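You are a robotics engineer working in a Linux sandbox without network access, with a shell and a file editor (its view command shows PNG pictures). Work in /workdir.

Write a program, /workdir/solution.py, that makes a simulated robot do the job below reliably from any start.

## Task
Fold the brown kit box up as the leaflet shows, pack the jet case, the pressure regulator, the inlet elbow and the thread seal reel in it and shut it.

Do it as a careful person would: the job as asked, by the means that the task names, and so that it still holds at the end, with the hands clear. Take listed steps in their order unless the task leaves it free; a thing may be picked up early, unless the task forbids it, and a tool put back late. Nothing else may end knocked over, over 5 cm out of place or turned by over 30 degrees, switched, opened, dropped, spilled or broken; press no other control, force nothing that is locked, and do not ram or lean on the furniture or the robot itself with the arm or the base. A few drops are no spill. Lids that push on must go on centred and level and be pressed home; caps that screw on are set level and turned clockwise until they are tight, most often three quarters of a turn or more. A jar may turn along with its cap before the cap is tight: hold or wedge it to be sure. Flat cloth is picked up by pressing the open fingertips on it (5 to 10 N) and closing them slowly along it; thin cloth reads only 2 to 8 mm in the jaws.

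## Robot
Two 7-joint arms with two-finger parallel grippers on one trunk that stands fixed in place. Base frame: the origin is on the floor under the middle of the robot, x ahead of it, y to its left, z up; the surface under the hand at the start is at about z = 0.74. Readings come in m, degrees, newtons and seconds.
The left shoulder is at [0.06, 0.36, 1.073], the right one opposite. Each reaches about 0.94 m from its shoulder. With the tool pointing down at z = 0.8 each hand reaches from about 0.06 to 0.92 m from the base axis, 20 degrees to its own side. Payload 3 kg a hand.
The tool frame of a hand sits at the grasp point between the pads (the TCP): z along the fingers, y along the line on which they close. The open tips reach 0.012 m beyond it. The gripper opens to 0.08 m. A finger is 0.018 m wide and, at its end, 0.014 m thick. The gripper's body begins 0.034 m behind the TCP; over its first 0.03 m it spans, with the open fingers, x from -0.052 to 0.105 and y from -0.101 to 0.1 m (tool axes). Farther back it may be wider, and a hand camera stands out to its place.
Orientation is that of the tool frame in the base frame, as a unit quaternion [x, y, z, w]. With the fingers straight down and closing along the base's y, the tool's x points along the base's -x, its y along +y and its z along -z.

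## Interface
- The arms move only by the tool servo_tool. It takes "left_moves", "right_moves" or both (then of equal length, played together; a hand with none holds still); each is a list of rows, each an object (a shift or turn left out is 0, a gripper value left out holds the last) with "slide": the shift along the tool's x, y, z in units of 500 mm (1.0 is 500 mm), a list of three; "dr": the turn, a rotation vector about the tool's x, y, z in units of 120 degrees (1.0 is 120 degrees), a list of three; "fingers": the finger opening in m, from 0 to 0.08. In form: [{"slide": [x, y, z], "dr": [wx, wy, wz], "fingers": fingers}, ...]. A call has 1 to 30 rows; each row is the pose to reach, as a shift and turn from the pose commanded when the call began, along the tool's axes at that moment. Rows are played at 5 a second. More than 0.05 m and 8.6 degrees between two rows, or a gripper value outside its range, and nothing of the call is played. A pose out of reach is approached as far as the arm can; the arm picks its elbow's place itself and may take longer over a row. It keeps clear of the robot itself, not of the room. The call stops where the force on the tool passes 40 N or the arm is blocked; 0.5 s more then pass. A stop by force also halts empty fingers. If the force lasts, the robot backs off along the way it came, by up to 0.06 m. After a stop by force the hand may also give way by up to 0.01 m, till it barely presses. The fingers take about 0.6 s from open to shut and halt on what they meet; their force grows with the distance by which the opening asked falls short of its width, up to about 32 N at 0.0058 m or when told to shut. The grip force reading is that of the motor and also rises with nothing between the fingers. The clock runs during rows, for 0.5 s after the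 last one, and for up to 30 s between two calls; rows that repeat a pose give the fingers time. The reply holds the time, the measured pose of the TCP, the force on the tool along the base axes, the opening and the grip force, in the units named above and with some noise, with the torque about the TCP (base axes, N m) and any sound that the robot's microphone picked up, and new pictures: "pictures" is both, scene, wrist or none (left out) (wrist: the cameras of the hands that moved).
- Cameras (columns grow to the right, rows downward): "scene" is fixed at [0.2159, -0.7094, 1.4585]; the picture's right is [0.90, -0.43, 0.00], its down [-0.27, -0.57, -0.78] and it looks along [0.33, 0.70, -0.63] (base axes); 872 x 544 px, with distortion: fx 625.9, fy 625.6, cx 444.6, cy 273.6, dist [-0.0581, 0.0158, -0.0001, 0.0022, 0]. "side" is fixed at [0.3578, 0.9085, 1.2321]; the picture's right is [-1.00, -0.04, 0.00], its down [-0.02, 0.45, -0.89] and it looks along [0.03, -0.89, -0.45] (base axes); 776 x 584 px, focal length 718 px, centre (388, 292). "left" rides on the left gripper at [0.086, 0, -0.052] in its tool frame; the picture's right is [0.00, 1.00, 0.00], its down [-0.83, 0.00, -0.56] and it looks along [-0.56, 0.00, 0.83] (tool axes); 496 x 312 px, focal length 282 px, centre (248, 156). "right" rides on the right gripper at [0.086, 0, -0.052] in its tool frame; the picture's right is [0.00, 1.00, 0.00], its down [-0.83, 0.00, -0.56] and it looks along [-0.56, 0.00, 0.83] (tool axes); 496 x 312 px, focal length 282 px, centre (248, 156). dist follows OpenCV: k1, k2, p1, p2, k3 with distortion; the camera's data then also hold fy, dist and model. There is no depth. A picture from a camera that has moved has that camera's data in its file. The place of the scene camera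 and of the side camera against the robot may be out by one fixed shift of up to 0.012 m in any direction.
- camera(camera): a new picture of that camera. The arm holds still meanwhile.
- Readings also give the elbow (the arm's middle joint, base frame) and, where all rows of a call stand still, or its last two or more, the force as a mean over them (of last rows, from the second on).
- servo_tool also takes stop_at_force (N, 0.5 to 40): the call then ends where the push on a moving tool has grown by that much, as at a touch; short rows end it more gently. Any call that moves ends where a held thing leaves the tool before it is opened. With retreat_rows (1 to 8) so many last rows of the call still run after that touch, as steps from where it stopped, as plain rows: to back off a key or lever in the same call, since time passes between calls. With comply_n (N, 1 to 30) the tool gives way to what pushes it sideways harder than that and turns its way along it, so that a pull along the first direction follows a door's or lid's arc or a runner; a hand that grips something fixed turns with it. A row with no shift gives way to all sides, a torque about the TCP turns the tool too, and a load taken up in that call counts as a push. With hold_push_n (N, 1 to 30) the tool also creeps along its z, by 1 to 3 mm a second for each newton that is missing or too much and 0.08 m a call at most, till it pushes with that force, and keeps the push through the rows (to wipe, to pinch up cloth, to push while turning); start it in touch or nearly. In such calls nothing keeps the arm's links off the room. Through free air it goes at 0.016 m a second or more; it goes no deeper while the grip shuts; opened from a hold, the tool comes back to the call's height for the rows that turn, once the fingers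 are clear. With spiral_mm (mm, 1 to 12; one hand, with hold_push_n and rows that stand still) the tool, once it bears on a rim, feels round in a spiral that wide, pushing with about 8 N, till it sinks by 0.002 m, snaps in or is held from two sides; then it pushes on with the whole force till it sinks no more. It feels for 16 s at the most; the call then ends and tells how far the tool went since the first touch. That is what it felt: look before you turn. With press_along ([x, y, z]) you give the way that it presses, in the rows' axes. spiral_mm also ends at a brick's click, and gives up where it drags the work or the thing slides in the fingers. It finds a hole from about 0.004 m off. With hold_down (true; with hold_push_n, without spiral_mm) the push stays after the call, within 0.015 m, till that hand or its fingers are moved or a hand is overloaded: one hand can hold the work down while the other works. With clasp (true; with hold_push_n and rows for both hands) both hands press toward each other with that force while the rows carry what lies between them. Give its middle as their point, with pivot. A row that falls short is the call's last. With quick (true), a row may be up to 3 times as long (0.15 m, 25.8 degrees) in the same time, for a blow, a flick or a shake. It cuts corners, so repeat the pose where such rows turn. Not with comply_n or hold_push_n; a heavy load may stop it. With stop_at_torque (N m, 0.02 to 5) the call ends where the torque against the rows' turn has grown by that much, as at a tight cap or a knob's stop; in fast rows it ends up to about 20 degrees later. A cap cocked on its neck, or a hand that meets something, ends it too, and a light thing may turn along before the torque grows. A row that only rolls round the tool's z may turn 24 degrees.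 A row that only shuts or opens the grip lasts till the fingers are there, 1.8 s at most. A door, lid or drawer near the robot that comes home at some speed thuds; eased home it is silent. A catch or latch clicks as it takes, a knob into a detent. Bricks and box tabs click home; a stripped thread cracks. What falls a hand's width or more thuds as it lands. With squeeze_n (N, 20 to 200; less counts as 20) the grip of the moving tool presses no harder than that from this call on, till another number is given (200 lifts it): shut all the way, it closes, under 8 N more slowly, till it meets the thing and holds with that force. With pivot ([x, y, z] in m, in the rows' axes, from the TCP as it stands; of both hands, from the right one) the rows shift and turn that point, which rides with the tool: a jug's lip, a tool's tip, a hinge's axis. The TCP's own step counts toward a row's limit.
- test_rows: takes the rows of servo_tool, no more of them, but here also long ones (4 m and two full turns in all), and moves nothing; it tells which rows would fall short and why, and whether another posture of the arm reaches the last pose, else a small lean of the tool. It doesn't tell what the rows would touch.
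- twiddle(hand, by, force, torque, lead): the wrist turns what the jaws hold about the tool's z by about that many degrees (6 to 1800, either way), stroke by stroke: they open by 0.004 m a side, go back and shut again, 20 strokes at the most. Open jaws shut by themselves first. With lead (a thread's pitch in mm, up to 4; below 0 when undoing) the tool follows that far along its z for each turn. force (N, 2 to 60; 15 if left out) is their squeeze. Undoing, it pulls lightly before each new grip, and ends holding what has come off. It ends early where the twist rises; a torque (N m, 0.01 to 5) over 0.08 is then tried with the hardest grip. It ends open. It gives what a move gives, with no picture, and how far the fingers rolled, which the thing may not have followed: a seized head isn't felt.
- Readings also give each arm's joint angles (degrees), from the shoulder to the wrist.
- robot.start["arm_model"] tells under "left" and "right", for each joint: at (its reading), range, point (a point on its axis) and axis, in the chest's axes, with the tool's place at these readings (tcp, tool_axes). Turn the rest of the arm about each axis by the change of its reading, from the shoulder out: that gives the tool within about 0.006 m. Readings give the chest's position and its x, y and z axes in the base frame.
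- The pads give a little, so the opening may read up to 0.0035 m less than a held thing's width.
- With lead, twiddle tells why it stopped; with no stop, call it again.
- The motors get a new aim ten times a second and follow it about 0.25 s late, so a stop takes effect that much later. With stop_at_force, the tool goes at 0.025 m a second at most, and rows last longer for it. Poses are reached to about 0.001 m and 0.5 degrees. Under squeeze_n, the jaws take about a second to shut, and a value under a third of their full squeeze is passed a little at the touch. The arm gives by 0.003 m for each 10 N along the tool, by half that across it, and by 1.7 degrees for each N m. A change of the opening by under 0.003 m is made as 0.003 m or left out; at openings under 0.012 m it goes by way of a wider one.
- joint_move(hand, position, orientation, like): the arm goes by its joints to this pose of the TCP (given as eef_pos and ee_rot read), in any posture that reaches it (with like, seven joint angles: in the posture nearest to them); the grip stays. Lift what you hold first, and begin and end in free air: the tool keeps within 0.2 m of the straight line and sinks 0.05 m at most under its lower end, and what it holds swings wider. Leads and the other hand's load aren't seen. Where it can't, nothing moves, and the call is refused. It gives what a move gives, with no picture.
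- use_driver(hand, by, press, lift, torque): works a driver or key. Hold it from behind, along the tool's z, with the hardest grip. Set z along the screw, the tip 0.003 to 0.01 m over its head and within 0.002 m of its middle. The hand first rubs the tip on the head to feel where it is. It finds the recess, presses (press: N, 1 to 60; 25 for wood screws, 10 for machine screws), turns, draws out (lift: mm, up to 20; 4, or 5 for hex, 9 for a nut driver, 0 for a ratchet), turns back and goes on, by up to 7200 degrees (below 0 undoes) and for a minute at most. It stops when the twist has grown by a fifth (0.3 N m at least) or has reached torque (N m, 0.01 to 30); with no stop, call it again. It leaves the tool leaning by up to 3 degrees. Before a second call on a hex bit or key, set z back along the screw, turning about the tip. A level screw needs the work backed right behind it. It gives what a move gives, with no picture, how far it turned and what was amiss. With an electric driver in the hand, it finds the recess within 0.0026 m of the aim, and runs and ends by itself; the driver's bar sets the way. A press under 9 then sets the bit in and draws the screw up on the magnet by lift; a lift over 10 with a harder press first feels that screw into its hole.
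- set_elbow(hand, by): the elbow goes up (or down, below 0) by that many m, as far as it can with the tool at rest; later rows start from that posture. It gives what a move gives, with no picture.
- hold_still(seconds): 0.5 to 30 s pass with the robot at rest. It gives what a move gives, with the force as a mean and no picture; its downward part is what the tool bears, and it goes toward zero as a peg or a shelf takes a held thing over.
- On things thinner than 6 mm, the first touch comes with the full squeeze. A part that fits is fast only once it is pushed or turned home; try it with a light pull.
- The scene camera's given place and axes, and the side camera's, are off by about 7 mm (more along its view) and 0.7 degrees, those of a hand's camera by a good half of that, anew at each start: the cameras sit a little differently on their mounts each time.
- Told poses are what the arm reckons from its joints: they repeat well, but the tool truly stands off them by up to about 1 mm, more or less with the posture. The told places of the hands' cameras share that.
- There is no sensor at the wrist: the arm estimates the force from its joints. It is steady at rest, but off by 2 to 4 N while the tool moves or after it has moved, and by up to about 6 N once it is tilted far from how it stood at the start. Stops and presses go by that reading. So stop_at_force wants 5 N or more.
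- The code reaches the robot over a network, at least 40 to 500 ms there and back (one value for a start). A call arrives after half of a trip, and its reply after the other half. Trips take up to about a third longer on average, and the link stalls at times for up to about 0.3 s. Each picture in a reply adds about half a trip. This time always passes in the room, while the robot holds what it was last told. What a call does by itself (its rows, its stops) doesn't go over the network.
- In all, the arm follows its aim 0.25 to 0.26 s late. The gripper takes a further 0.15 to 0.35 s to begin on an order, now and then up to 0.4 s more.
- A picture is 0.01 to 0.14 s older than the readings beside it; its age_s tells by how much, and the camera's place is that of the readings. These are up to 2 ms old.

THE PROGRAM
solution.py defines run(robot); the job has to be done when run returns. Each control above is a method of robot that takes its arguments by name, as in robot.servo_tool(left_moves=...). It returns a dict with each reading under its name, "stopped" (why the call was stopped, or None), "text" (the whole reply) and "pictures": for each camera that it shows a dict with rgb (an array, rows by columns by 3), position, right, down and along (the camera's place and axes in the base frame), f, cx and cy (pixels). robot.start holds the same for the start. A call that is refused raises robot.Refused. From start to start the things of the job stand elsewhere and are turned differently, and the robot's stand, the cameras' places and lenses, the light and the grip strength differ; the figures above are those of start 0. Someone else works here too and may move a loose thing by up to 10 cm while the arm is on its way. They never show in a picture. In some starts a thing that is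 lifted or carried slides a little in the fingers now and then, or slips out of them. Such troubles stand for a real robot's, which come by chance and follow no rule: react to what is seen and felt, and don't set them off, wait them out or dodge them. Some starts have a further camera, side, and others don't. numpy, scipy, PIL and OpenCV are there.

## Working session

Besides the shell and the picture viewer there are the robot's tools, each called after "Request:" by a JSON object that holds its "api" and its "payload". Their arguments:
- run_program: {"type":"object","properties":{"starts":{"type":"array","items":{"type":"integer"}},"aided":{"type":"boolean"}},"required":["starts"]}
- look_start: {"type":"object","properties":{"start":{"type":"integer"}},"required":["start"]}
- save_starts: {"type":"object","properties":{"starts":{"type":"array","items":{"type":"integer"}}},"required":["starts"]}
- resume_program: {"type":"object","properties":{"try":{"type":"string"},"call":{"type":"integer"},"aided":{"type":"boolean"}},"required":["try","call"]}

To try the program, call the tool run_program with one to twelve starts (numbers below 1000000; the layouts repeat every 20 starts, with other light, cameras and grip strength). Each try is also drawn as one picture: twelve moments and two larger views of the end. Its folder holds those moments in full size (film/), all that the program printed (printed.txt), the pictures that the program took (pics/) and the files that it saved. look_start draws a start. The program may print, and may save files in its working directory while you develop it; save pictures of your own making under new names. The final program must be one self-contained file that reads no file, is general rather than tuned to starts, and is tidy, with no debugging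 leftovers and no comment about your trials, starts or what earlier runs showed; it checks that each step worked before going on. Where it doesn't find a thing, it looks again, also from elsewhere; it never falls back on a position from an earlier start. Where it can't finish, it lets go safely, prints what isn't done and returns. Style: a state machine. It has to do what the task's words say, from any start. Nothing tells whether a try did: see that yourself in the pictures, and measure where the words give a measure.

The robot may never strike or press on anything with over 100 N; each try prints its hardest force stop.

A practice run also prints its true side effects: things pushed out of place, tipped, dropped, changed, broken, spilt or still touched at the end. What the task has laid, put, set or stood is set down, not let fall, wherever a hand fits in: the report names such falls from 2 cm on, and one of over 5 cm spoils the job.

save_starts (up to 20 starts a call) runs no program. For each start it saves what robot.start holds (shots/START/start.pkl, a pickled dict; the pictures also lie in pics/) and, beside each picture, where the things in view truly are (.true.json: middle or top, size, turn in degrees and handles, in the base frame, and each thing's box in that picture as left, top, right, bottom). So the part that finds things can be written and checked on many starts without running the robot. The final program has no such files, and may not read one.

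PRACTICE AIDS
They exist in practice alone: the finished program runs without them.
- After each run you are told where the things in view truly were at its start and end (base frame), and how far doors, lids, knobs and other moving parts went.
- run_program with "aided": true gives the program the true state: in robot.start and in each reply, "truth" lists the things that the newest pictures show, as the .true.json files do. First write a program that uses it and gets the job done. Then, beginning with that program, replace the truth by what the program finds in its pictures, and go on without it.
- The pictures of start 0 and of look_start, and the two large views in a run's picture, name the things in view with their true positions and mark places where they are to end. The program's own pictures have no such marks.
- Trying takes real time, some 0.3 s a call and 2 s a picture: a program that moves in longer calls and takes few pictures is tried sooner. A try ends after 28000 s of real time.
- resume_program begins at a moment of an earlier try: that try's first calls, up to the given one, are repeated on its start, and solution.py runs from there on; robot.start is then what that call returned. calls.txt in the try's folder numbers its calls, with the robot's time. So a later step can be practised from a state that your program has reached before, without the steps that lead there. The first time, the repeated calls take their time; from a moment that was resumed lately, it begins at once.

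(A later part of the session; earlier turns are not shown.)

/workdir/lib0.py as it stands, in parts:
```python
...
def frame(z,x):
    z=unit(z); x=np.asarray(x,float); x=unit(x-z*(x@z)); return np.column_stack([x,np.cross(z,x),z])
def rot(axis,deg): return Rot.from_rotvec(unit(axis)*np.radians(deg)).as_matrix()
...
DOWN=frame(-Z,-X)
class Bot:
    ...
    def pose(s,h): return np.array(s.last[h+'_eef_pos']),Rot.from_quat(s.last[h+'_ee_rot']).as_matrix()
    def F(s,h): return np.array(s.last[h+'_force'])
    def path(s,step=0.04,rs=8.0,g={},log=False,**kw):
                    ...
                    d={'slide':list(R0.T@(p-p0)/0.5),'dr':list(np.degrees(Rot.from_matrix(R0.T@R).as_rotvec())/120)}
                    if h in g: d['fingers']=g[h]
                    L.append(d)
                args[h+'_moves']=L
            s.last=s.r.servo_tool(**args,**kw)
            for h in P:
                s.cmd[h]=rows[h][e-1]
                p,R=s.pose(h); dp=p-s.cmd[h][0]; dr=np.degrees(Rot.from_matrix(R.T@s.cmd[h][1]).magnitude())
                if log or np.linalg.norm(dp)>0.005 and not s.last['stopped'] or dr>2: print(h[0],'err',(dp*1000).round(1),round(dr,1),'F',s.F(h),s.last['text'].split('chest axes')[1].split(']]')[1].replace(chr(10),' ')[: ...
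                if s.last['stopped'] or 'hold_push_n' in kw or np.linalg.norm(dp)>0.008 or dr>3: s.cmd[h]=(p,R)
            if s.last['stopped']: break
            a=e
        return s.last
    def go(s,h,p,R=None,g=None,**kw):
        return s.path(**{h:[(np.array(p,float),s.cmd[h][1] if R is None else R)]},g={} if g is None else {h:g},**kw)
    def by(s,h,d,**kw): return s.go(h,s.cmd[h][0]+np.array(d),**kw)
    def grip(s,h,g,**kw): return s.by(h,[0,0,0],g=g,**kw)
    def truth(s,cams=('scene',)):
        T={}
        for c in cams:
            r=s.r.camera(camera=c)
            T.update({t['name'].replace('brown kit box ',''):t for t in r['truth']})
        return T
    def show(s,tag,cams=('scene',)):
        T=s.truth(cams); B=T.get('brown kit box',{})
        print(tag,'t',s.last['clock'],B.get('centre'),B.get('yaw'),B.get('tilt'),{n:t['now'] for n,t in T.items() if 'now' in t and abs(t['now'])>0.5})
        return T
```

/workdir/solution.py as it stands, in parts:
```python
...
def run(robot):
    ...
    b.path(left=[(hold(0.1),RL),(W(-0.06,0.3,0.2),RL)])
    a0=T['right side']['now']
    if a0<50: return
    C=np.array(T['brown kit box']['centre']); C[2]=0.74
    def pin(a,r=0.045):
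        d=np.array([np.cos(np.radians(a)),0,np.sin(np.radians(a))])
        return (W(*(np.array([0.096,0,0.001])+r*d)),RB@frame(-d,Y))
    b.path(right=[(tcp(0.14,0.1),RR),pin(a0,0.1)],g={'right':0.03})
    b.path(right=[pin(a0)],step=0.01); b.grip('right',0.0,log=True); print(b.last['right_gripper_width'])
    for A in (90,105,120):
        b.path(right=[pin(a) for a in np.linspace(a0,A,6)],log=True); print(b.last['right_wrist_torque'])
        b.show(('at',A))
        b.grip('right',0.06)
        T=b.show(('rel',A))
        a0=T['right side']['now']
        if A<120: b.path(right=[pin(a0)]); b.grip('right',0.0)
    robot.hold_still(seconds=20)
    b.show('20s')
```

Request:
{"api": "run_program", "payload": {"starts": [13], "aided": true}}

```text
start 13: the program ran to its end; ended at 22 s after 15 calls; force stops 0; side effects: none; picture: runs/008_start13/film.png
truly, at the start (base frame, m): brown kit box middle [0.565, -0.047, 0.741], turned 10.0 degrees; jet case middle [0.357, -0.238, 0.75], turned 70.0 degrees; brown kit box inside top [0.565, -0.045, 0.742], turned 10.0 degrees; pressure regulator middle [0.691, -0.398, 0.751], turned 170.0 degrees; inlet elbow middle [0.355, 0.31, 0.75], turned 160.0 degrees; thread seal reel middle [0.546, 0.339, 0.749], turned 58.0 degrees; brown kit box left front ear middle [0.463, -0.171, 0.741], turned to -0.0 degrees (shut 90.0, open 0.0); brown kit box right lid wing middle [0.639, 0.175, 0.741], turned to 0.0 degrees (shut 90.0, open 0.0); brown kit box lid flap middle [0.513, 0.246, 0.741], turned to 0.0 degrees (shut 90.0, open 0.0); brown kit box wall top middle [0.588, -0.176, 0.741], turned to -0.0 degrees (shut 90.0, open 0.0); brown kit box front wall middle [0.583, -0.149, 0.741], turned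 to -0.0 degrees (shut 90.0, open 0.0); brown kit box inner wall middle [0.593, -0.204, 0.741], turned to -0.0 degrees (shut 90.0, open 0.0); brown kit box left side middle [0.445, -0.068, 0.741], turned to 0.0 degrees (shut 90.0, open 0.0); brown kit box lid middle [0.53, 0.153, 0.741], turned to 0.0 degrees (shut 90.0, open 0.0); brown kit box right back ear middle [0.666, 0.076, 0.741], turned to 0.0 degrees (shut 90.0, open 0.0); brown kit box back wall middle [0.547, 0.055, 0.741], turned to -0.0 degrees (shut 90.0, open 0.0)
truly, at the end (base frame, m): brown kit box middle [0.563, -0.047, 0.741], turned 10.0 degrees; jet case middle [0.357, -0.238, 0.75], turned 70.0 degrees; brown kit box inside top [0.563, -0.046, 0.743], turned 10.0 degrees; pressure regulator middle [0.691, -0.398, 0.751], turned 170.0 degrees; inlet elbow middle [0.355, 0.31, 0.75], turned 160.0 degrees; thread seal reel middle [0.546, 0.339, 0.749], turned 58.0 degrees; brown kit box right side middle [0.683, -0.027, 0.742], turned to 0.6 degrees (shut 90.0, open 0.0); brown kit box right front ear middle [0.701, -0.13, 0.742], turned to -0.0 degrees (shut 90.0, open 0.0); leaflet middle [0.85, -0.079, 0.873], turned -91.0 degrees; brown kit box right back ear middle [0.666, 0.075, 0.742], turned to 0.1 degrees (shut 90.0, open 0.0); brown kit box front wall middle [0.581, -0.149, 0.741], turned to -0.0 degrees (shut 90.0, open 0.0); brown kit box wall top middle [0.585, -0.177, 0.741], turned to -0.0 degrees (shut 90.0, open 0.0); brown kit box inner wall middle [0.59, -0.204, 0.741], turned to -0.0 degrees (shut 90.0, open 0.0); brown kit box lid flap middle [0.514, 0.246, 0.741], turned to 0.0 degrees (shut 90.0, open 0.0); brown kit box back wall middle [0.546, 0.055, 0.741], turned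 to 0.0 degrees (shut 90.0, open 0.0); brown kit box left lid wing middle [0.419, 0.137, 0.741], turned to 0.0 degrees (shut 90.0, open 0.0)
truly, parts that move: brown kit box left front ear turns from 90 (shut) to 0 (open) degrees: -0 at the start, -0 to -0 on the way, -0 at the end; brown kit box right lid wing turns from 90 (shut) to 0 (open) degrees: 0 at the start, 0 to 0 on the way, 0 at the end; brown kit box lid flap turns from 90 (shut) to 0 (open) degrees: 0 at the start, 0 to 0 on the way, 0 at the end; brown kit box wall top turns from 90 (shut) to 0 (open) degrees: -0 at the start, -0 to -0 on the way, -0 at the end; brown kit box front wall turns from 90 (shut) to 0 (open) degrees: -0 at the start, -0 to -0 on the way, -0 at the end; brown kit box inner wall turns from 90 (shut) to 0 (open) degrees: -0 at the start, -0 to -0 on the way, -0 at the end; brown kit box left side turns from 90 (shut) to 0 (open) degrees: 0 at the start, 0 to 0.1 on the way, 0.1 at the end; brown kit box lid turns from 90 (shut) to 0 (open) degrees: 0 at the start, -0.1 to 0 on the way, -0.1 at the end
l err [0.1 0.1 6.6] 0.3 F [-2.8  1.6 17.4] 
r err [-0.3  0.2  1.2] 0.3 F [-1.   0.6  2. ] 
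r err [ 2.4 -1.1  0.9] 0.4 F [ 9.5  1.9 -0.1] 
r err [ 0.  -0.1  0. ] 0.2 F [0.8 1.4 0.4] 
lift t 13.3 [0.564, -0.047, 0.741] 10.0 0 {'right side': 1.0}
r err [-0.2  0.1  0.5] 0.2 F [ 0.8 -0.1 -1. ] 
lift t 18.5 [0.564, -0.048, 0.741] 10.0 0 {'right side': 0.6}
rel t 19.4 [0.564, -0.048, 0.741] 10.0 0 {'right side': 0.6}
```

```bash
cd /workdir; cat > e6.py <<'EOF'
def run(robot):
    b=Bot(robot)
    T={t['name'].replace('brown kit box ',''):t for t in robot.start['truth']}
    B=T['brown kit box']; C=np.array(B['centre']); C[2]=0.74; RB=rot(Z,B['yaw'])
    W=lambda *p: C+RB@np.array(p)
    RL=RB@rot(X,-40)@frame(-Z,-Y)
    def hold(z): return W(-0.02,0.04,z)-RL@np.array([-0.0088,0,0.0123])
    b.path(left=[(hold(0.1),RL)],right=[(W(0.1,-0.15,0.15),RB@frame(-Z,-Y))])
    b.go('left',hold(0.008)); b.go('left',hold(-0.004),step=0.002)
    y=-0.05
    for kind,lean,z0,ov,inw,step in [('pad',2.5,0,3,2,2),('pad',2.5,0,1.5,1,2),('pad',2.5,0,3,2,8),('pad',2.5,-1.5,3,2,2),('pad',2.5,0.7,3,2,2),('pad',5,0,3,2,2),('pad',2.5,0,5,3,2),('pad',2.5,0,1,4,2),
                                  ('out',0,0,3,2,2),('out',4,0,3,2,2),('x',0,0,1.5,1,2),('x',3,0,3,2,2),('x',-3,0,3,2,2),('x',0,-1.5,3,3,2)]:
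        RR=RB@rot(Y,lean)@(frame(-Z,-Y) if kind!='x' else DOWN)
        off={'pad':[0,-0.04,0.0122],'out':[0,0.014,0.0122],'x':[0.0088,0,0.0122]}[kind]
        back={'pad':0.014,'out':0.028,'x':0.0176}[kind]
        dz=max(0,back*np.sin(np.radians(lean)))
        def tcp(x,z): return W(x,y,z+dz)-RR@np.array(off)
        b.go('right',b.cmd['right'][0]*[1,1,0]+[0,0,0.80]); b.go('right',tcp(0.153,0.03),RR,g=0.08 if kind=='pad' else 0.0)
        b.go('right',tcp(0.153,0.004)); b.go('right',tcp(0.153,z0/1000),step=0.002)
        F0=b.F('right'); e0=b.pose('right')[0]-b.cmd['right'][0]
        b.go('right',tcp(0.146-ov/1000,z0/1000),step=0.002)
        F1=b.F('right'); e1=b.pose('right')[0]-b.cmd['right'][0]
        b.go('right',tcp(0.146-(ov+inw)/1000,0.009),step=step/1000)
        F2=b.F('right')
        T=b.truth(); a=T.get('right side',{}).get('now')
        print(kind,lean,z0,ov,inw,step,'->',a,F0,F1,F2,(e0*1000).round(1),(e1*1000).round(1))
        b.by('right',RB@[0.008,0,0]); b.by('right',[0,0,0.02])
        if a is None or a>2:
            R2=RB@frame(-Z,-Y) if kind!='x' else RB@DOWN
            b.go('right',W(0.14,y,0.04),R2,g=0.0); b.go('right',W(0.135,y,0.0135),R2,step=0.006); b.by('right',[0,0,0.03])
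        T=b.truth(); c=np.array(T['brown kit box']['centre']); c[2]=0.74
        if 'right side' in T:
            C=np.array(T['right side']['pivot'])-RB@[0.096,0,0]; C[2]=0.74
        print('   ',c,T['brown kit box']['yaw'],T.get('right side',{}).get('now'))
EOF
cat lib0.py e6.py > solution.py
```

```text
(no output)
```

Request:
{"api": "run_program", "payload": {"starts": [13], "aided": true}}

```text
start 13: the program ran to its end; ended at 161 s after 164 calls; force stops 1, the hardest at 40 N; side effects: kit box is still touched; picture: runs/009_start13/film.png
truly, at the start (base frame, m): brown kit box middle [0.565, -0.047, 0.741], turned 10.0 degrees; jet case middle [0.357, -0.238, 0.75], turned 70.0 degrees; brown kit box inside top [0.565, -0.045, 0.742], turned 10.0 degrees; pressure regulator middle [0.691, -0.398, 0.751], turned 170.0 degrees; inlet elbow middle [0.355, 0.31, 0.75], turned 160.0 degrees; thread seal reel middle [0.546, 0.339, 0.749], turned 58.0 degrees; brown kit box left front ear middle [0.463, -0.171, 0.741], turned to -0.0 degrees (shut 90.0, open 0.0); brown kit box right lid wing middle [0.639, 0.175, 0.741], turned to 0.0 degrees (shut 90.0, open 0.0); brown kit box lid flap middle [0.513, 0.246, 0.741], turned to 0.0 degrees (shut 90.0, open 0.0); brown kit box wall top middle [0.588, -0.176, 0.741], turned to -0.0 degrees (shut 90.0, open 0.0); brown kit box front wall middle [0.583, -0.149, 0.741], turned to -0.0 degrees (shut 90.0, open 0.0); brown kit box inner wall middle [0.593, -0.204, 0.741], turned to -0.0 degrees (shut 90.0, open 0.0); brown kit box left side middle [0.445, -0.068, 0.741], turned to 0.0 degrees (shut 90.0, open 0.0); brown kit box lid middle [0.53, 0.153, 0.741], turned to 0.0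 degrees (shut 90.0, open 0.0); brown kit box right back ear middle [0.666, 0.076, 0.741], turned to 0.0 degrees (shut 90.0, open 0.0); brown kit box back wall middle [0.547, 0.055, 0.741], turned to -0.0 degrees (shut 90.0, open 0.0)
truly, at the end (base frame, m): brown kit box middle [0.551, -0.049, 0.741], turned 5.0 degrees; jet case middle [0.357, -0.238, 0.75], turned 70.0 degrees; brown kit box inside top [0.551, -0.048, 0.742], turned 5.0 degrees; pressure regulator middle [0.691, -0.398, 0.751], turned 170.0 degrees; inlet elbow middle [0.355, 0.31, 0.75], turned 160.0 degrees; thread seal reel middle [0.546, 0.339, 0.749], turned 58.0 degrees; brown kit box back wall middle [0.542, 0.054, 0.741], turned to 0.0 degrees (shut 90.0, open 0.0); brown kit box right side middle [0.672, -0.039, 0.742], turned to 1.0 degrees (shut 90.0, open 0.0); brown kit box right front ear middle [0.681, -0.143, 0.742], turned to 0.1 degrees (shut 90.0, open 0.0); brown kit box left side middle [0.43, -0.06, 0.741], turned to 0.1 degrees (shut 90.0, open 0.0); brown kit box left back ear middle [0.421, 0.042, 0.741], turned to 0.1 degrees (shut 90.0, open 0.0); brown kit box front wall middle [0.56, -0.152, 0.741], turned to 0.0 degrees (shut 90.0, open 0.0); brown kit box right back ear middle [0.663, 0.064, 0.742], turned to 0.2 degrees (shut 90.0, open 0.0); brown kit box lid middle [0.533, 0.152, 0.741], turned to -0.0 degrees (shut 90.0, open 0.0); brown kit box wall top middle [0.563, -0.18, 0.741], turned to -0.0 degrees (shut 90.0, open 0.0); brown kit box left front ear middle [0.439, -0.164, 0.741], turned to -0.0 degrees (shut 90.0, open 0.0)
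truly, parts that move: brown kit box left front ear turns from 90 (shut) to 0 (open) degrees: -0 at the start, -0 to -0 on the way, -0 at the end; brown kit box right lid wing turns from 90 (shut) to 0 (open) degrees: 0 at the start, 0 to 0 on the way, 0 at the end; brown kit box lid flap turns from 90 (shut) to 0 (open) degrees: 0 at the start, 0 to 0 on the way, 0 at the end; brown kit box wall top turns from 90 (shut) to 0 (open) degrees: -0 at the start, -0 to -0 on the way, -0 at the end; brown kit box front wall turns from 90 (shut) to 0 (open) degrees: -0 at the start, -0 to -0 on the way, 0 at the end; brown kit box inner wall turns from 90 (shut) to 0 (open) degrees: -0 at the start, -0 to -0 on the way, -0 at the end; brown kit box left side turns from 90 (shut) to 0 (open) degrees: 0 at the start, 0 to 0.1 on the way, 0.1 at the end; brown kit box lid turns from 90 (shut) to 0 (open) degrees: 0 at the start, -0.1 to 0 on the way, -0 at the end
l err [-0.9  0.   6.6] 0.2 F [-4.3  2.6 16.9] 
pad 2.5 0 3 2 2 -> 11.5 [0.3 0.4 2.1] [8.3 0.4 0.7] [ 9.2 -1.5 -1.6] [ 0.1 -0.3 -0. ] [ 3.  -0.8  1.5]
    [ 0.564 -0.048  0.74 ] 10.0 0.0
pad 2.5 0 1.5 1 2 -> 9.9 [-0.9  0.5  2.2] [4.3 2.7 0.8] [ 3.3  2.8 -0.9] [-0.5 -0.7  0.1] [1.9 0.1 1.1]
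    [ 0.564 -0.048  0.74 ] 9.0 0.0
pad 2.5 0 3 2 8 -> 11.0 [-0.1 -0.7  2.1] [7.  1.6 0.5] [ 8.2  1.  -0.7] [0.2 0.2 0.2] [ 3.1 -0.3  1.2]
    [ 0.564 -0.048  0.74 ] 9.0 0.0
pad 2.5 -1.5 3 2 2 -> 10.4 [-1.7 -0.2  5.6] [8.7 3.6 2.7] [7.9 1.9 0.2] [ 0.2 -0.1  1.6] [2.3 0.2 1.3]
    [ 0.563 -0.049  0.74 ] 9.0 0.0
pad 2.5 0.7 3 2 2 -> 11.6 [-1.3  0.6  2. ] [7.2 3.1 0.6] [ 8.7  0.6 -1.8] [-0.4 -0.4 -0. ] [ 2.6 -0.3  0.9]
    [ 0.563 -0.049  0.74 ] 9.0 0.0
pad 5 0 3 2 2 -> 0.5 [-1.3  0.   1.8] [6.7 1.6 0.7] [-0.6 -0.5  0.4] [-0.4 -0.2  0.2] [ 2.4 -0.2  0.1]
    [ 0.563 -0.049  0.74 ] 9.0 0.5
pad 2.5 0 5 3 2 -> 11.9 [0.5 0.8 2.6] [10.1  2.1  1.4] [11.8  1.4 -0.6] [-0.4 -0.1  0.4] [ 3.5 -0.   0.6]
    [ 0.562 -0.049  0.74 ] 8.0 0.0
pad 2.5 0 1 4 2 -> 10.0 [-2.3  0.1  6.3] [2.6 1.1 2.9] [ 8.7  1.4 -0.7] [-0.2  0.1  0.4] [-0.  -0.4 -0.1]
    [ 0.563 -0.049  0.74 ] 8.0 0.0
out 0 0 3 2 2 -> 1.2 [-1.   0.9  1.8] [ 0.5 -0.3  0.4] [-0.4 -0.3  0.2] [-0.7  0.7  0.4] [-0.1  0.8  0.5]
    [ 0.559 -0.049  0.74 ] 8.0 1.2
out 4 0 3 2 2 -> 0.8 [-0.9  1.2  3. ] [ 1.6  0.5 -0.7] [-1.   0.6  0.6] [-0.2  0.7  1.1] [0.  0.1 0.6]
    [ 0.557 -0.049  0.74 ] 7.0 0.8
x 0 0 1.5 1 2 -> 0.9 [-0.6 -1.   2.1] [ 0.6 -0.7  1.6] [-0.6 -0.1  1. ] [-0.2  0.8  0.5] [0.1 0.9 0.5]
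    [ 0.557 -0.049  0.74 ] 7.0 0.9
x 3 0 3 2 2 -> 1.1 [-0.7 -0.1  1.6] [1.5 0.5 1. ] [-0.4 -0.2  0.3] [-0.5  0.5  0.4] [-0.2  0.2  0.5]
    [ 0.556 -0.049  0.74 ] 6.0 1.1
x -3 0 3 2 2 -> 1.1 [-0.7  0.8  2.1] [0.8 1.2 1.1] [ 0.5  1.6 -0.9] [-0.3  0.7  0.3] [-0.2  0.4  0.4]
    [ 0.553 -0.049  0.74 ] 6.0 1.1
x 0 -1.5 3 3 2 -> 1.0 [-3.5 -0.5  5.3] [1.7 2.4 4.9] [-0.3  0.8  0.6] [-0.1  0.8  2. ] [1.  1.  1.7]
    [ 0.551 -0.049  0.74 ] 5.0 1.0
```

```bash
cd /workdir
cat > e4.py <<'EOF'
def run(robot):
    b=Bot(robot)
    T={t['name'].replace('brown kit box ',''):t for t in robot.start['truth']}
    B=T['brown kit box']; C=np.array(B['centre']); C[2]=0.74; RB=rot(Z,B['yaw'])
    W=lambda *p: C+RB@np.array(p)
    RL=RB@rot(X,-40)@frame(-Z,-Y)
    sx=1; hx=-0.035
    def hold(z): return W(hx,0.04,z)-RL@np.array([-0.0088,0,0.0123])
    b.path(left=[(hold(0.1),RL)],right=[(W(0.1,-0.15,0.15),RB@frame(-Z,-Y))])
    for sx in (1,-1):
        hx=-0.035*sx if sx>0 else -0.02
        b.go('left',hold(0.06)); b.go('left',hold(0.008)); b.go('left',hold(-0.004),step=0.002)
        RR=RB@rot(Y,2*sx)@frame(-Z,-Y)
        def tcp(x,z,y=-0.05): return W(sx*x,y,z+0.0005)-RR@np.array([0,-0.04*sx,0.0122])
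        def arc(a,r,dz=0): return (tcp((0.096+r*np.cos(np.radians(a))),dz+r*np.sin(np.radians(a))),RR)
        b.go('right',tcp(0.153,0.08),RR,g=0.08)
        b.go('right',tcp(0.153,0.004)); b.go('right',tcp(0.153,-0.0005),step=0.002)
        b.go('right',tcp(0.1435,-0.0005),step=0.002,log=True)
        b.go('right',tcp(0.142,0.009),step=0.004,log=True)
        b.go('right',tcp(0.151,0.009)); b.go('right',tcp(0.150,0.002),step=0.004)
        b.path(right=[arc(a,0.048,-0.007) for a in np.linspace(12,30 if sx>0 else 65,8)],step=0.005,log=True)
        b.show('lift')
        b.by('right',RB@[sx*0.02,0,0]); T=b.show('rel')
        if sx<0: break
        for A in (60,90,110,130):
            pts=[arc(a,0.048,-0.007) for a in np.linspace(30,min(A,85),8)]
            if A>85: pts+=[(tcp(0.096+0.04*np.cos(np.radians(a))+0.002*np.sin(np.radians(a)),0.002+0.04*np.sin(np.radians(a))),RR) for a in np.linspace(90,A,4)]
            b.path(right=pts,step=0.006,log=True)
            b.show(('at',A))
            b.path(right=[(p+RB@np.array([sx*0.006,0,0]),R) for p,R in pts[::-1]],step=0.01)
            b.show(('rel',A))
        b.go('right',tcp(0.14,0.1)); b.go('left',hold(0.06))
        C=np.array(T['right side']['pivot'])-RB@[0.096,0,0]; C[2]=0.74
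    b.go('right',tcp(0.14,0.1))
    b.path(left=[(hold(0.1),RL),(W(-0.06,0.3,0.2),RL)])
    T=b.truth(('scene','side')); a0=T['left side']['now']
    if a0<40: return
    C=np.array(T['brown kit box']['centre']); C[2]=0.74
    def pin(a,r=0.045):
        d=np.array([sx*np.cos(np.radians(a)),0,np.sin(np.radians(a))])
        return (W(*(np.array([sx*0.096,0,0.001])+r*d)),RB@frame(-d,-Y))
    b.path(right=[pin(a0,0.1)],g={'right':0.03})
    b.path(right=[pin(a0)],step=0.01); b.grip('right',0.0,log=True); print(b.last['right_gripper_width'])
    for A in (90,120):
        b.path(right=[pin(a) for a in np.linspace(a0,A,6)],log=True); print(b.last['right_wrist_torque'])
        b.show(('at',A),('scene','side'))
        b.grip('right',0.06)
        T=b.show(('rel',A),('scene','side'))
        a0=T['left side']['now']
        if A<120: b.path(right=[pin(a0)]); b.grip('right',0.0)
    b.path(right=[pin(a0,0.15)])
    robot.hold_still(seconds=20)
    b.show('20s')
EOF
cat lib0.py e4.py > solution.py
```

```text
(no output)
```

Request:
{"api": "run_program", "payload": {"starts": [13], "aided": true}}

```text
start 13: the program ran to its end; ended at 73 s after 51 calls; force stops 1, the hardest at 40 N; side effects: none; picture: runs/010_start13/film.png
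truly, at the start (base frame, m): brown kit box middle [0.565, -0.047, 0.741], turned 10.0 degrees; jet case middle [0.357, -0.238, 0.75], turned 70.0 degrees; brown kit box inside top [0.565, -0.045, 0.742], turned 10.0 degrees; pressure regulator middle [0.691, -0.398, 0.751], turned 170.0 degrees; inlet elbow middle [0.355, 0.31, 0.75], turned 160.0 degrees; thread seal reel middle [0.546, 0.339, 0.749], turned 58.0 degrees; brown kit box left front ear middle [0.463, -0.171, 0.741], turned to -0.0 degrees (shut 90.0, open 0.0); brown kit box right lid wing middle [0.639, 0.175, 0.741], turned to 0.0 degrees (shut 90.0, open 0.0); brown kit box lid flap middle [0.513, 0.246, 0.741], turned to 0.0 degrees (shut 90.0, open 0.0); brown kit box wall top middle [0.588, -0.176, 0.741], turned to -0.0 degrees (shut 90.0, open 0.0); brown kit box front wall middle [0.583, -0.149, 0.741], turned to -0.0 degrees (shut 90.0, open 0.0); brown kit box inner wall middle [0.593, -0.204, 0.741], turned to -0.0 degrees (shut 90.0, open 0.0); brown kit box left side middle [0.445, -0.068, 0.741], turned to 0.0 degrees (shut 90.0, open 0.0); brown kit box lid middle [0.53, 0.153, 0.741], turned to 0.0 degrees (shut 90.0, open 0.0); brown kit box right back ear middle [0.666, 0.076, 0.741], turned to 0.0 degrees (shut 90.0, open 0.0); brown kit box back wall middle [0.547, 0.055, 0.741], turned to -0.0 degrees (shut 90.0, open 0.0)
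truly, at the end (base frame, m): brown kit box middle [0.566, -0.048, 0.741], turned 10.0 degrees; jet case middle [0.357, -0.238, 0.75], turned 70.0 degrees; brown kit box inside top [0.566, -0.047, 0.742], turned 10.0 degrees; pressure regulator middle [0.691, -0.398, 0.751], turned 170.0 degrees; inlet elbow middle [0.355, 0.31, 0.75], turned 160.0 degrees; thread seal reel middle [0.546, 0.339, 0.749], turned 58.0 degrees; brown kit box left side middle [0.446, -0.068, 0.741], turned to 0.0 degrees (shut 90.0, open 0.0); brown kit box left front ear middle [0.464, -0.171, 0.741], turned to -0.0 degrees (shut 90.0, open 0.0); brown kit box front wall middle [0.583, -0.15, 0.741], turned to 0.0 degrees (shut 90.0, open 0.0); brown kit box wall top middle [0.588, -0.178, 0.741], turned to -0.0 degrees (shut 90.0, open 0.0); brown kit box inner wall middle [0.592, -0.205, 0.741], turned to -0.0 degrees (shut 90.0, open 0.0); brown kit box left back ear middle [0.429, 0.033, 0.741], turned to 0.1 degrees (shut 90.0, open 0.0); brown kit box lid flap middle [0.516, 0.245, 0.741], turned to 0.0 degrees (shut 90.0, open 0.0); brown kit box back wall middle [0.549, 0.054, 0.741], turned to 0.0 degrees (shut 90.0, open 0.0); brown kit box left lid wing middle [0.421, 0.136, 0.741], turned to 0.0 degrees (shut 90.0, open 0.0); brown kit box lid middle [0.532, 0.151, 0.741], turned to -0.0 degrees (shut 90.0, open 0.0)
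truly, parts that move: brown kit box left front ear turns from 90 (shut) to 0 (open) degrees: -0 at the start, -0 to -0 on the way, -0 at the end; brown kit box right lid wing turns from 90 (shut) to 0 (open) degrees: 0 at the start, 0 to 0 on the way, 0 at the end; brown kit box lid flap turns from 90 (shut) to 0 (open) degrees: 0 at the start, 0 to 0 on the way, 0 at the end; brown kit box wall top turns from 90 (shut) to 0 (open) degrees: -0 at the start, -0 to -0 on the way, -0 at the end; brown kit box front wall turns from 90 (shut) to 0 (open) degrees: -0 at the start, -0 to -0 on the way, 0 at the end; brown kit box inner wall turns from 90 (shut) to 0 (open) degrees: -0 at the start, -0 to -0 on the way, -0 at the end; brown kit box left side turns from 90 (shut) to 0 (open) degrees: 0 at the start, 0 to 0.1 on the way, 0 at the end; brown kit box lid turns from 90 (shut) to 0 (open) degrees: 0 at the start, -0.1 to 0 on the way, -0 at the end
l err [ 0.  -0.1  6.6] 0.4 F [-5.1  1.9 15.8] 
r err [ 0.7 -0.3  0.7] 0.2 F [ 4.1 -0.2  2.6]  stops so far: 1, the hardest at 40 N
r err [ 0.  -0.  -0.3] 0.1 F [0.1 0.4 0.1]  stops so far: 1, the hardest at 40 N
r err [ 0.4 -0.1 -0.1] 0.4 F [-1.7  1.6  0.7]  stops so far: 1, the hardest at 40 N
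lift t 20.2 [0.561, -0.047, 0.741] 9.0 0 {'right side': 1.4}
rel t 21.1 [0.562, -0.047, 0.741] 9.0 0 {'right side': 1.4}
r err [ 0.6  0.3 -0.2] 0.3 F [ 0.4 -0.1  1. ]  stops so far: 1, the hardest at 40 N
('at', 60) t 24.0 [0.562, -0.047, 0.741] 9.0 0 {'right side': 1.3}
('rel', 60) t 26.3 [0.562, -0.047, 0.741] 9.0 0 {'right side': 1.3}
r err [ 0.1  0.1 -0.4] 0.4 F [-0.3  1.3  0.9]  stops so far: 1, the hardest at 40 N
('at', 90) t 30.8 [0.562, -0.047, 0.741] 9.0 0 {'right side': 1.3}
('rel', 90) t 33.9 [0.562, -0.047, 0.741] 9.0 0 {'right side': 1.3}
r err [ 0.3 -0.1  0.3] 0.3 F [0.9 0.2 0.7]  stops so far: 1, the hardest at 40 N
('at', 110) t 38.4 [0.562, -0.047, 0.741] 9.0 0 {'right side': 1.3}
('rel', 110) t 41.5 [0.562, -0.048, 0.741] 9.0 0 {'right side': 1.3}
r err [ 0.2 -0.2 -0.2] 0.4 F [-0.1  1.8  1.1]  stops so far: 1, the hardest at 40 N
('at', 130) t 46.7 [0.562, -0.048, 0.741] 9.0 0 {'right side': 1.3}
('rel', 130) t 49.8 [0.563, -0.048, 0.741] 9.0 0 {'right side': 1.3}
l err [-0.3  1.   6.8] 0.2 F [-0.3 -0.2 -0.2]  stops so far: 1, the hardest at 40 N
l err [-0.4  0.6  6.2] 0.2 F [-0.8  0.  -0.6]  stops so far: 1, the hardest at 40 N
l err [0.4 0.5 6.3] 0.3 F [-1.7  2.4  1.2]  stops so far: 1, the hardest at 40 N
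l err [0.1 0.2 6.8] 0.2 F [-0.6 -0.2  0.9]  stops so far: 1, the hardest at 40 N
r err [-0.7  0.2  0.5] 0.4 F [-0.5 -0.1  1.9]  stops so far: 1, the hardest at 40 N
r err [-0.2  0.2  0.1] 0.3 F [-0.4 -0.6 -0.2]  stops so far: 1, the hardest at 40 N
r err [-0.2  0.7  0.3] 0.3 F [-0.5  1.1 -0.5]  stops so far: 1, the hardest at 40 N
lift t 68.2 [0.565, -0.048, 0.741] 10.0 0 {'right side': 1.3}
rel t 69.1 [0.566, -0.048, 0.741] 10.0 0 {'right side': 1.3}
l err [-0.5  0.9  4.9] 0.2 F [ 1.6 -1.6  0.3]  stops so far: 1, the hardest at 40 N
```

```bash
cd /workdir; head -14 runs/010_start13/calls.txt | cut -c1-200; python3 - <<'EOF'
s=open('lib0.py').read()
s=s.replace("""            if s.last['stopped']: break
""","""            if s.last['stopped']:
                if 'as was asked' not in s.last['stopped']:
                    print('STOP',s.last['clock'],s.last['stopped'][:130],{h:s.pose(h)[0] for h in P})
                    s.cmd={h:s.pose(h) for h in s.cmd}
                break
""")
s=s.replace(",s.last['text'].split('chest axes')[1].split(']]')[1].replace(chr(10),' ')[:200])",")")
s=s.replace("np.linalg.norm(dp)>0.005 and","np.linalg.norm(dp)>0.008 and")
open('lib0.py','w').write(s)
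s=open('e4.py').read()
s=s.replace("b.go('right',tcp(0.153,0.004)); b.go('right',tcp(0.153,-0.0005),step=0.002)","b.go('right',tcp(0.153,0.02)); b.go('right',tcp(0.153,0.003),step=0.01); b.go('right',tcp(0.153,-0.0005),step=0.0008)")
s=s.replace("        b.show('lift')\n","        T=b.show('lift')\n        if sx>0 and T['right side']['now']<15: return\n")
open('e4.py','w').write(s)
EOF
cat lib0.py e4.py > solution.py
```

```text
1 3.4 s servo_tool
2 4.2 s servo_tool
3 5.1 s servo_tool
4 7.1 s servo_tool
5 8.4 s servo_tool
6 9.8 s servo_tool
7 13.4 s servo_tool
8 14.9 s servo_tool
9 16.1 s servo_tool
10 16.9 s servo_tool
11 17.9 s servo_tool
12 20.2 s servo_tool
13 20.3 s camera
14 21.1 s servo_tool
```

Request:
{"api": "run_program", "payload": {"starts": [13], "aided": true}}

```text
start 13: the program ran to its end; ended at 19 s after 14 calls; force stops 0; side effects: kit box is still touched; picture: runs/011_start13/film.png
truly, at the start (base frame, m): brown kit box middle [0.565, -0.047, 0.741], turned 10.0 degrees; jet case middle [0.357, -0.238, 0.75], turned 70.0 degrees; brown kit box inside top [0.565, -0.045, 0.742], turned 10.0 degrees; pressure regulator middle [0.691, -0.398, 0.751], turned 170.0 degrees; inlet elbow middle [0.355, 0.31, 0.75], turned 160.0 degrees; thread seal reel middle [0.546, 0.339, 0.749], turned 58.0 degrees; brown kit box left front ear middle [0.463, -0.171, 0.741], turned to -0.0 degrees (shut 90.0, open 0.0); brown kit box right lid wing middle [0.639, 0.175, 0.741], turned to 0.0 degrees (shut 90.0, open 0.0); brown kit box lid flap middle [0.513, 0.246, 0.741], turned to 0.0 degrees (shut 90.0, open 0.0); brown kit box wall top middle [0.588, -0.176, 0.741], turned to -0.0 degrees (shut 90.0, open 0.0); brown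 kit box front wall middle [0.583, -0.149, 0.741], turned to -0.0 degrees (shut 90.0, open 0.0); brown kit box inner wall middle [0.593, -0.204, 0.741], turned to -0.0 degrees (shut 90.0, open 0.0); brown kit box left side middle [0.445, -0.068, 0.741], turned to 0.0 degrees (shut 90.0, open 0.0); brown kit box lid middle [0.53, 0.153, 0.741], turned to 0.0 degrees (shut 90.0, open 0.0); brown kit box right back ear middle [0.666, 0.076, 0.741], turned to 0.0 degrees (shut 90.0, open 0.0); brown kit box back wall middle [0.547, 0.055, 0.741], turned to -0.0 degrees (shut 90.0, open 0.0)
truly, at the end (base frame, m): brown kit box middle [0.564, -0.048, 0.741], turned 10.0 degrees; jet case middle [0.357, -0.238, 0.75], turned 70.0 degrees; brown kit box inside top [0.564, -0.046, 0.742], turned 10.0 degrees; pressure regulator middle [0.691, -0.398, 0.751], turned 170.0 degrees; inlet elbow middle [0.355, 0.31, 0.75], turned 160.0 degrees; thread seal reel middle [0.546, 0.339, 0.749], turned 58.0 degrees; brown kit box right side middle [0.684, -0.027, 0.741], turned to 0.0 degrees (shut 90.0, open 0.0); brown kit box right front ear middle [0.701, -0.13, 0.741], turned to -0.0 degrees (shut 90.0, open 0.0); brown kit box back wall middle [0.547, 0.054, 0.741], turned to 0.1 degrees (shut 90.0, open 0.0); brown kit box left side middle [0.444, -0.068, 0.741], turned to 0.1 degrees (shut 90.0, open 0.0); brown kit box left back ear middle [0.427, 0.033, 0.741], turned to 0.1 degrees (shut 90.0, open 0.0); brown kit box front wall middle [0.582, -0.15, 0.741], turned to -0.0 degrees (shut 90.0, open 0.0); brown kit box wall top middle [0.586, -0.177, 0.741], turned to -0.0 degrees (shut 90.0, open 0.0); brown kit box inner wall middle [0.591, -0.205, 0.741], turned to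 -0.0 degrees (shut 90.0, open 0.0); brown kit box right back ear middle [0.667, 0.074, 0.741], turned to 0.0 degrees (shut 90.0, open 0.0); brown kit box lid middle [0.53, 0.152, 0.741], turned to -0.1 degrees (shut 90.0, open 0.0)
truly, parts that move: brown kit box left front ear turns from 90 (shut) to 0 (open) degrees: -0 at the start, -0 to -0 on the way, -0 at the end; brown kit box right lid wing turns from 90 (shut) to 0 (open) degrees: 0 at the start, 0 to 0 on the way, 0 at the end; brown kit box lid flap turns from 90 (shut) to 0 (open) degrees: 0 at the start, 0 to 0 on the way, 0 at the end; brown kit box wall top turns from 90 (shut) to 0 (open) degrees: -0 at the start, -0 to -0 on the way, -0 at the end; brown kit box front wall turns from 90 (shut) to 0 (open) degrees: -0 at the start, -0 to -0 on the way, -0 at the end; brown kit box inner wall turns from 90 (shut) to 0 (open) degrees: -0 at the start, -0 to -0 on the way, -0 at the end; brown kit box left side turns from 90 (shut) to 0 (open) degrees: 0 at the start, 0 to 0.1 on the way, 0.1 at the end; brown kit box lid turns from 90 (shut) to 0 (open) degrees: 0 at the start, -0.1 to 0 on the way, -0.1 at the end
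r err [ 2.4 -0.8  1.3] 0.5 F [10.1  0.   0.9]
r err [ 2.5 -1.2  0.6] 0.4 F [ 6.7 -1.  -2. ]
r err [-0.1  0.2  0.1] 0.3 F [-0.2 -0.3 -0.5]
lift t 19.3 [0.564, -0.048, 0.741] 10.0 0 {}
```

```bash
cd /workdir; cat runs/011_start13/calls.txt | tr '\n' ';'; ls runs/011_start13/film; python3 -c "
import cv2,glob,numpy as np
f=sorted(glob.glob('runs/011_start13/film/*'))
a=[cv2.resize(cv2.imread(f[i])[120:340,200:480],None,fx=1.7,fy=1.7,interpolation=cv2.INTER_CUBIC) for i in (7,8,9,10)]
cv2.imwrite('tmp/a.png',np.hstack(a))
"
```

```text
1 3.4 s servo_tool;2 4.2 s servo_tool;3 5.1 s servo_tool;4 7.1 s servo_tool;5 8.3 s servo_tool;6 9.8 s servo_tool;7 10.8 s servo_tool;8 12.4 s servo_tool;9 14.0 s servo_tool;10 15.1 s servo_tool;11 15.9 s servo_tool;12 16.9 s servo_tool;13 19.3 s servo_tool;14 19.3 s camera;00_0s.png
01_0s.png
02_5s.png
03_5s.png
04_11s.png
05_11s.png
06_16s.png
07_16s.png
08_19s.png
09_19s.png
10_19s.png
11_19s.png
```

View /workdir/tmp/a.png

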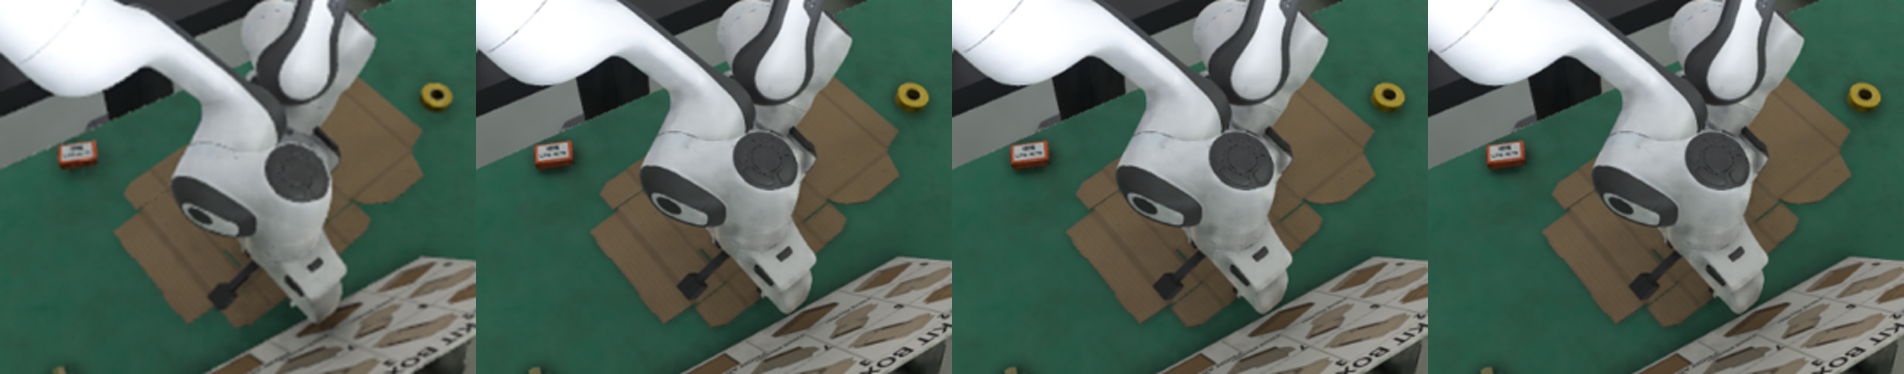

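```bash
cd /workdir; cat > e7.py <<'EOF'
def run(robot):
    b=Bot(robot)
    C=np.array([0.565,-0.047,0.74]); RB=rot(Z,10); sx=1
    W=lambda *p: C+RB@np.array(p)
    RR=RB@rot(Y,2*sx)@frame(-Z,-Y)
    def tcp(x,z,y=-0.05): return W(sx*x,y,z+0.0005)-RR@np.array([0,-0.04*sx,0.0122])
    def arc(a,r,dz=0): return (tcp((0.096+r*np.cos(np.radians(a))),dz+r*np.sin(np.radians(a))),RR)
    b.cmd['right']=(tcp(0.142,0.009),RR)
    s=lambda t:b.show(t,('right',))
    s('0')
    b.go('right',tcp(0.151,0.009)); s('back')
    b.go('right',tcp(0.150,0.002),step=0.004); s('down')
    for a in (12,17,22,30,45):
        b.path(right=[arc(a,0.048,-0.007)],step=0.005,log=True); s(a)
EOF
cat lib0.py e7.py > solution.py
```

```text
(no output)
```

Request:
{"api": "resume_program", "payload": {"try": "011_start13", "call": 10, "aided": true}}

```text
start 13: the program ran to its end; ended at 22 s after 15 calls; force stops 0; side effects: kit box is still touched; picture: runs/012_start13/film.png
truly, at the start (base frame, m): brown kit box middle [0.565, -0.047, 0.741], turned 10.0 degrees; jet case middle [0.357, -0.238, 0.75], turned 70.0 degrees; brown kit box inside top [0.565, -0.045, 0.742], turned 10.0 degrees; pressure regulator middle [0.691, -0.398, 0.751], turned 170.0 degrees; inlet elbow middle [0.355, 0.31, 0.75], turned 160.0 degrees; thread seal reel middle [0.546, 0.339, 0.749], turned 58.0 degrees; brown kit box left front ear middle [0.463, -0.171, 0.741], turned to -0.0 degrees (shut 90.0, open 0.0); brown kit box right lid wing middle [0.639, 0.175, 0.741], turned to 0.0 degrees (shut 90.0, open 0.0); brown kit box lid flap middle [0.513, 0.246, 0.741], turned to 0.0 degrees (shut 90.0, open 0.0); brown kit box wall top middle [0.588, -0.176, 0.741],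 turned to -0.0 degrees (shut 90.0, open 0.0); brown kit box front wall middle [0.583, -0.149, 0.741], turned to -0.0 degrees (shut 90.0, open 0.0); brown kit box inner wall middle [0.593, -0.204, 0.741], turned to -0.0 degrees (shut 90.0, open 0.0); brown kit box left side middle [0.445, -0.068, 0.741], turned to 0.0 degrees (shut 90.0, open 0.0); brown kit box lid middle [0.53, 0.153, 0.741], turned to 0.0 degrees (shut 90.0, open 0.0); brown kit box right back ear middle [0.666, 0.076, 0.741], turned to 0.0 degrees (shut 90.0, open 0.0); brown kit box back wall middle [0.547, 0.055, 0.741], turned to -0.0 degrees (shut 90.0, open 0.0)
truly, at the end (base frame, m): brown kit box middle [0.564, -0.048, 0.741], turned 10.0 degrees; jet case middle [0.357, -0.238, 0.75], turned 70.0 degrees; brown kit box inside top [0.564, -0.046, 0.742], turned 10.0 degrees; pressure regulator middle [0.691, -0.398, 0.751], turned 170.0 degrees; inlet elbow middle [0.355, 0.31, 0.75], turned 160.0 degrees; thread seal reel middle [0.546, 0.339, 0.749], turned 58.0 degrees; brown kit box right side middle [0.684, -0.027, 0.741], turned to 0.0 degrees (shut 90.0, open 0.0); brown kit box back wall middle [0.547, 0.054, 0.741], turned to 0.1 degrees (shut 90.0, open 0.0); brown kit box right front ear middle [0.701, -0.13, 0.741], turned to -0.0 degrees (shut 90.0, open 0.0); brown kit box left side middle [0.444, -0.068, 0.741], turned to 0.1 degrees (shut 90.0, open 0.0); brown kit box left back ear middle [0.427, 0.033, 0.741], turned to 0.1 degrees (shut 90.0, open 0.0); brown kit box front wall middle [0.582, -0.15, 0.741], turned to -0.0 degrees (shut 90.0, open 0.0); brown kit box wall top middle [0.586, -0.177, 0.741], turned to -0.0 degrees (shut 90.0, open 0.0); brown kit box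 inner wall middle [0.591, -0.205, 0.741], turned to -0.0 degrees (shut 90.0, open 0.0); brown kit box right back ear middle [0.667, 0.074, 0.741], turned to 0.1 degrees (shut 90.0, open 0.0); brown kit box lid middle [0.53, 0.152, 0.741], turned to -0.1 degrees (shut 90.0, open 0.0)
truly, parts that move: brown kit box left front ear turns from 90 (shut) to 0 (open) degrees: -0 at the start, -0 to -0 on the way, -0 at the end; brown kit box right lid wing turns from 90 (shut) to 0 (open) degrees: 0 at the start, 0 to 0 on the way, 0 at the end; brown kit box lid flap turns from 90 (shut) to 0 (open) degrees: 0 at the start, 0 to 0 on the way, 0 at the end; brown kit box wall top turns from 90 (shut) to 0 (open) degrees: -0 at the start, -0 to -0 on the way, -0 at the end; brown kit box front wall turns from 90 (shut) to 0 (open) degrees: -0 at the start, -0 to -0 on the way, -0 at the end; brown kit box inner wall turns from 90 (shut) to 0 (open) degrees: -0 at the start, -0 to -0 on the way, -0 at the end; brown kit box left side turns from 90 (shut) to 0 (open) degrees: 0 at the start, 0 to 0.1 on the way, 0.1 at the end; brown kit box lid turns from 90 (shut) to 0 (open) degrees: 0 at the start, -0.1 to 0 on the way, -0.1 at the end
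0 t 15.1 [0.564, -0.048, 0.741] 10.0 0 {'right side': 10.8}
back t 16.0 [0.564, -0.048, 0.741] 10.0 0 {}
down t 17.1 [0.564, -0.048, 0.741] 10.0 0 {}
r err [-0.1  0.2  0.1] 0.3 F [ 0.9 -1.1 -0.2]
12 t 18.2 [0.564, -0.048, 0.741] 10.0 0 {}
r err [ 0.1 -0.1  0.7] 0.3 F [-0.1 -0.4 -0.7]
17 t 19.1 [0.564, -0.048, 0.741] 10.0 0 {}
r err [-0.3 -0.2  0.1] 0.3 F [-0.7  0.3 -0.2]
22 t 19.9 [0.564, -0.048, 0.741] 10.0 0 {}
r err [0.1 0.1 0. ] 0.3 F [-0.2  0.5 -0.3]
30 t 21.0 [0.564, -0.048, 0.741] 10.0 0 {}
r err [-0.1  0.1  0.4] 0.3 F [ 0.7  1.  -0.4]
45 t 22.3 [0.564, -0.048, 0.741] 10.0 0 {}
```

```bash
cd /workdir; cat > mont.py <<'EOF'
import sys,glob,cv2,numpy as np
# mont.py pattern cols scale [x0 y0 x1 y1]
import os
d=sorted(glob.glob('runs/*'))[-1] if not os.environ.get('RUN') else glob.glob('runs/'+os.environ['RUN']+'*')[0]
f=sum([sorted(glob.glob(d+'/'+p)) for p in sys.argv[1].split(',')],[]); cols=int(sys.argv[2]); sc=float(sys.argv[3])
if os.environ.get('SEL'): f=eval('f['+os.environ['SEL']+']') if ':' in os.environ['SEL'] else [f[int(i)] for i in os.environ['SEL'].split(',')]
a=[]
for n in f:
    im=cv2.imread(n)
    if len(sys.argv)>4: x0,y0,x1,y1=map(int,sys.argv[4:8]); im=im[y0:y1,x0:x1]
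    im=cv2.resize(im,None,fx=sc,fy=sc,interpolation=cv2.INTER_AREA if sc<1 else cv2.INTER_CUBIC)
    if a: im=cv2.resize(im,a[0].shape[1::-1])
    cv2.putText(im,n.split('/')[-1][:-4],(3,12),0,0.4,(0,255,255)); a.append(im)
while len(a)%cols: a.append(a[0]*0)
cv2.imwrite('tmp/a.png',np.vstack([np.hstack(a[i:i+cols]) for i in range(0,len(a),cols)]))
EOF
SEL=1:7 python3 mont.py 'pics/*right.png' 3 1.0
```

```text
(no output)
```

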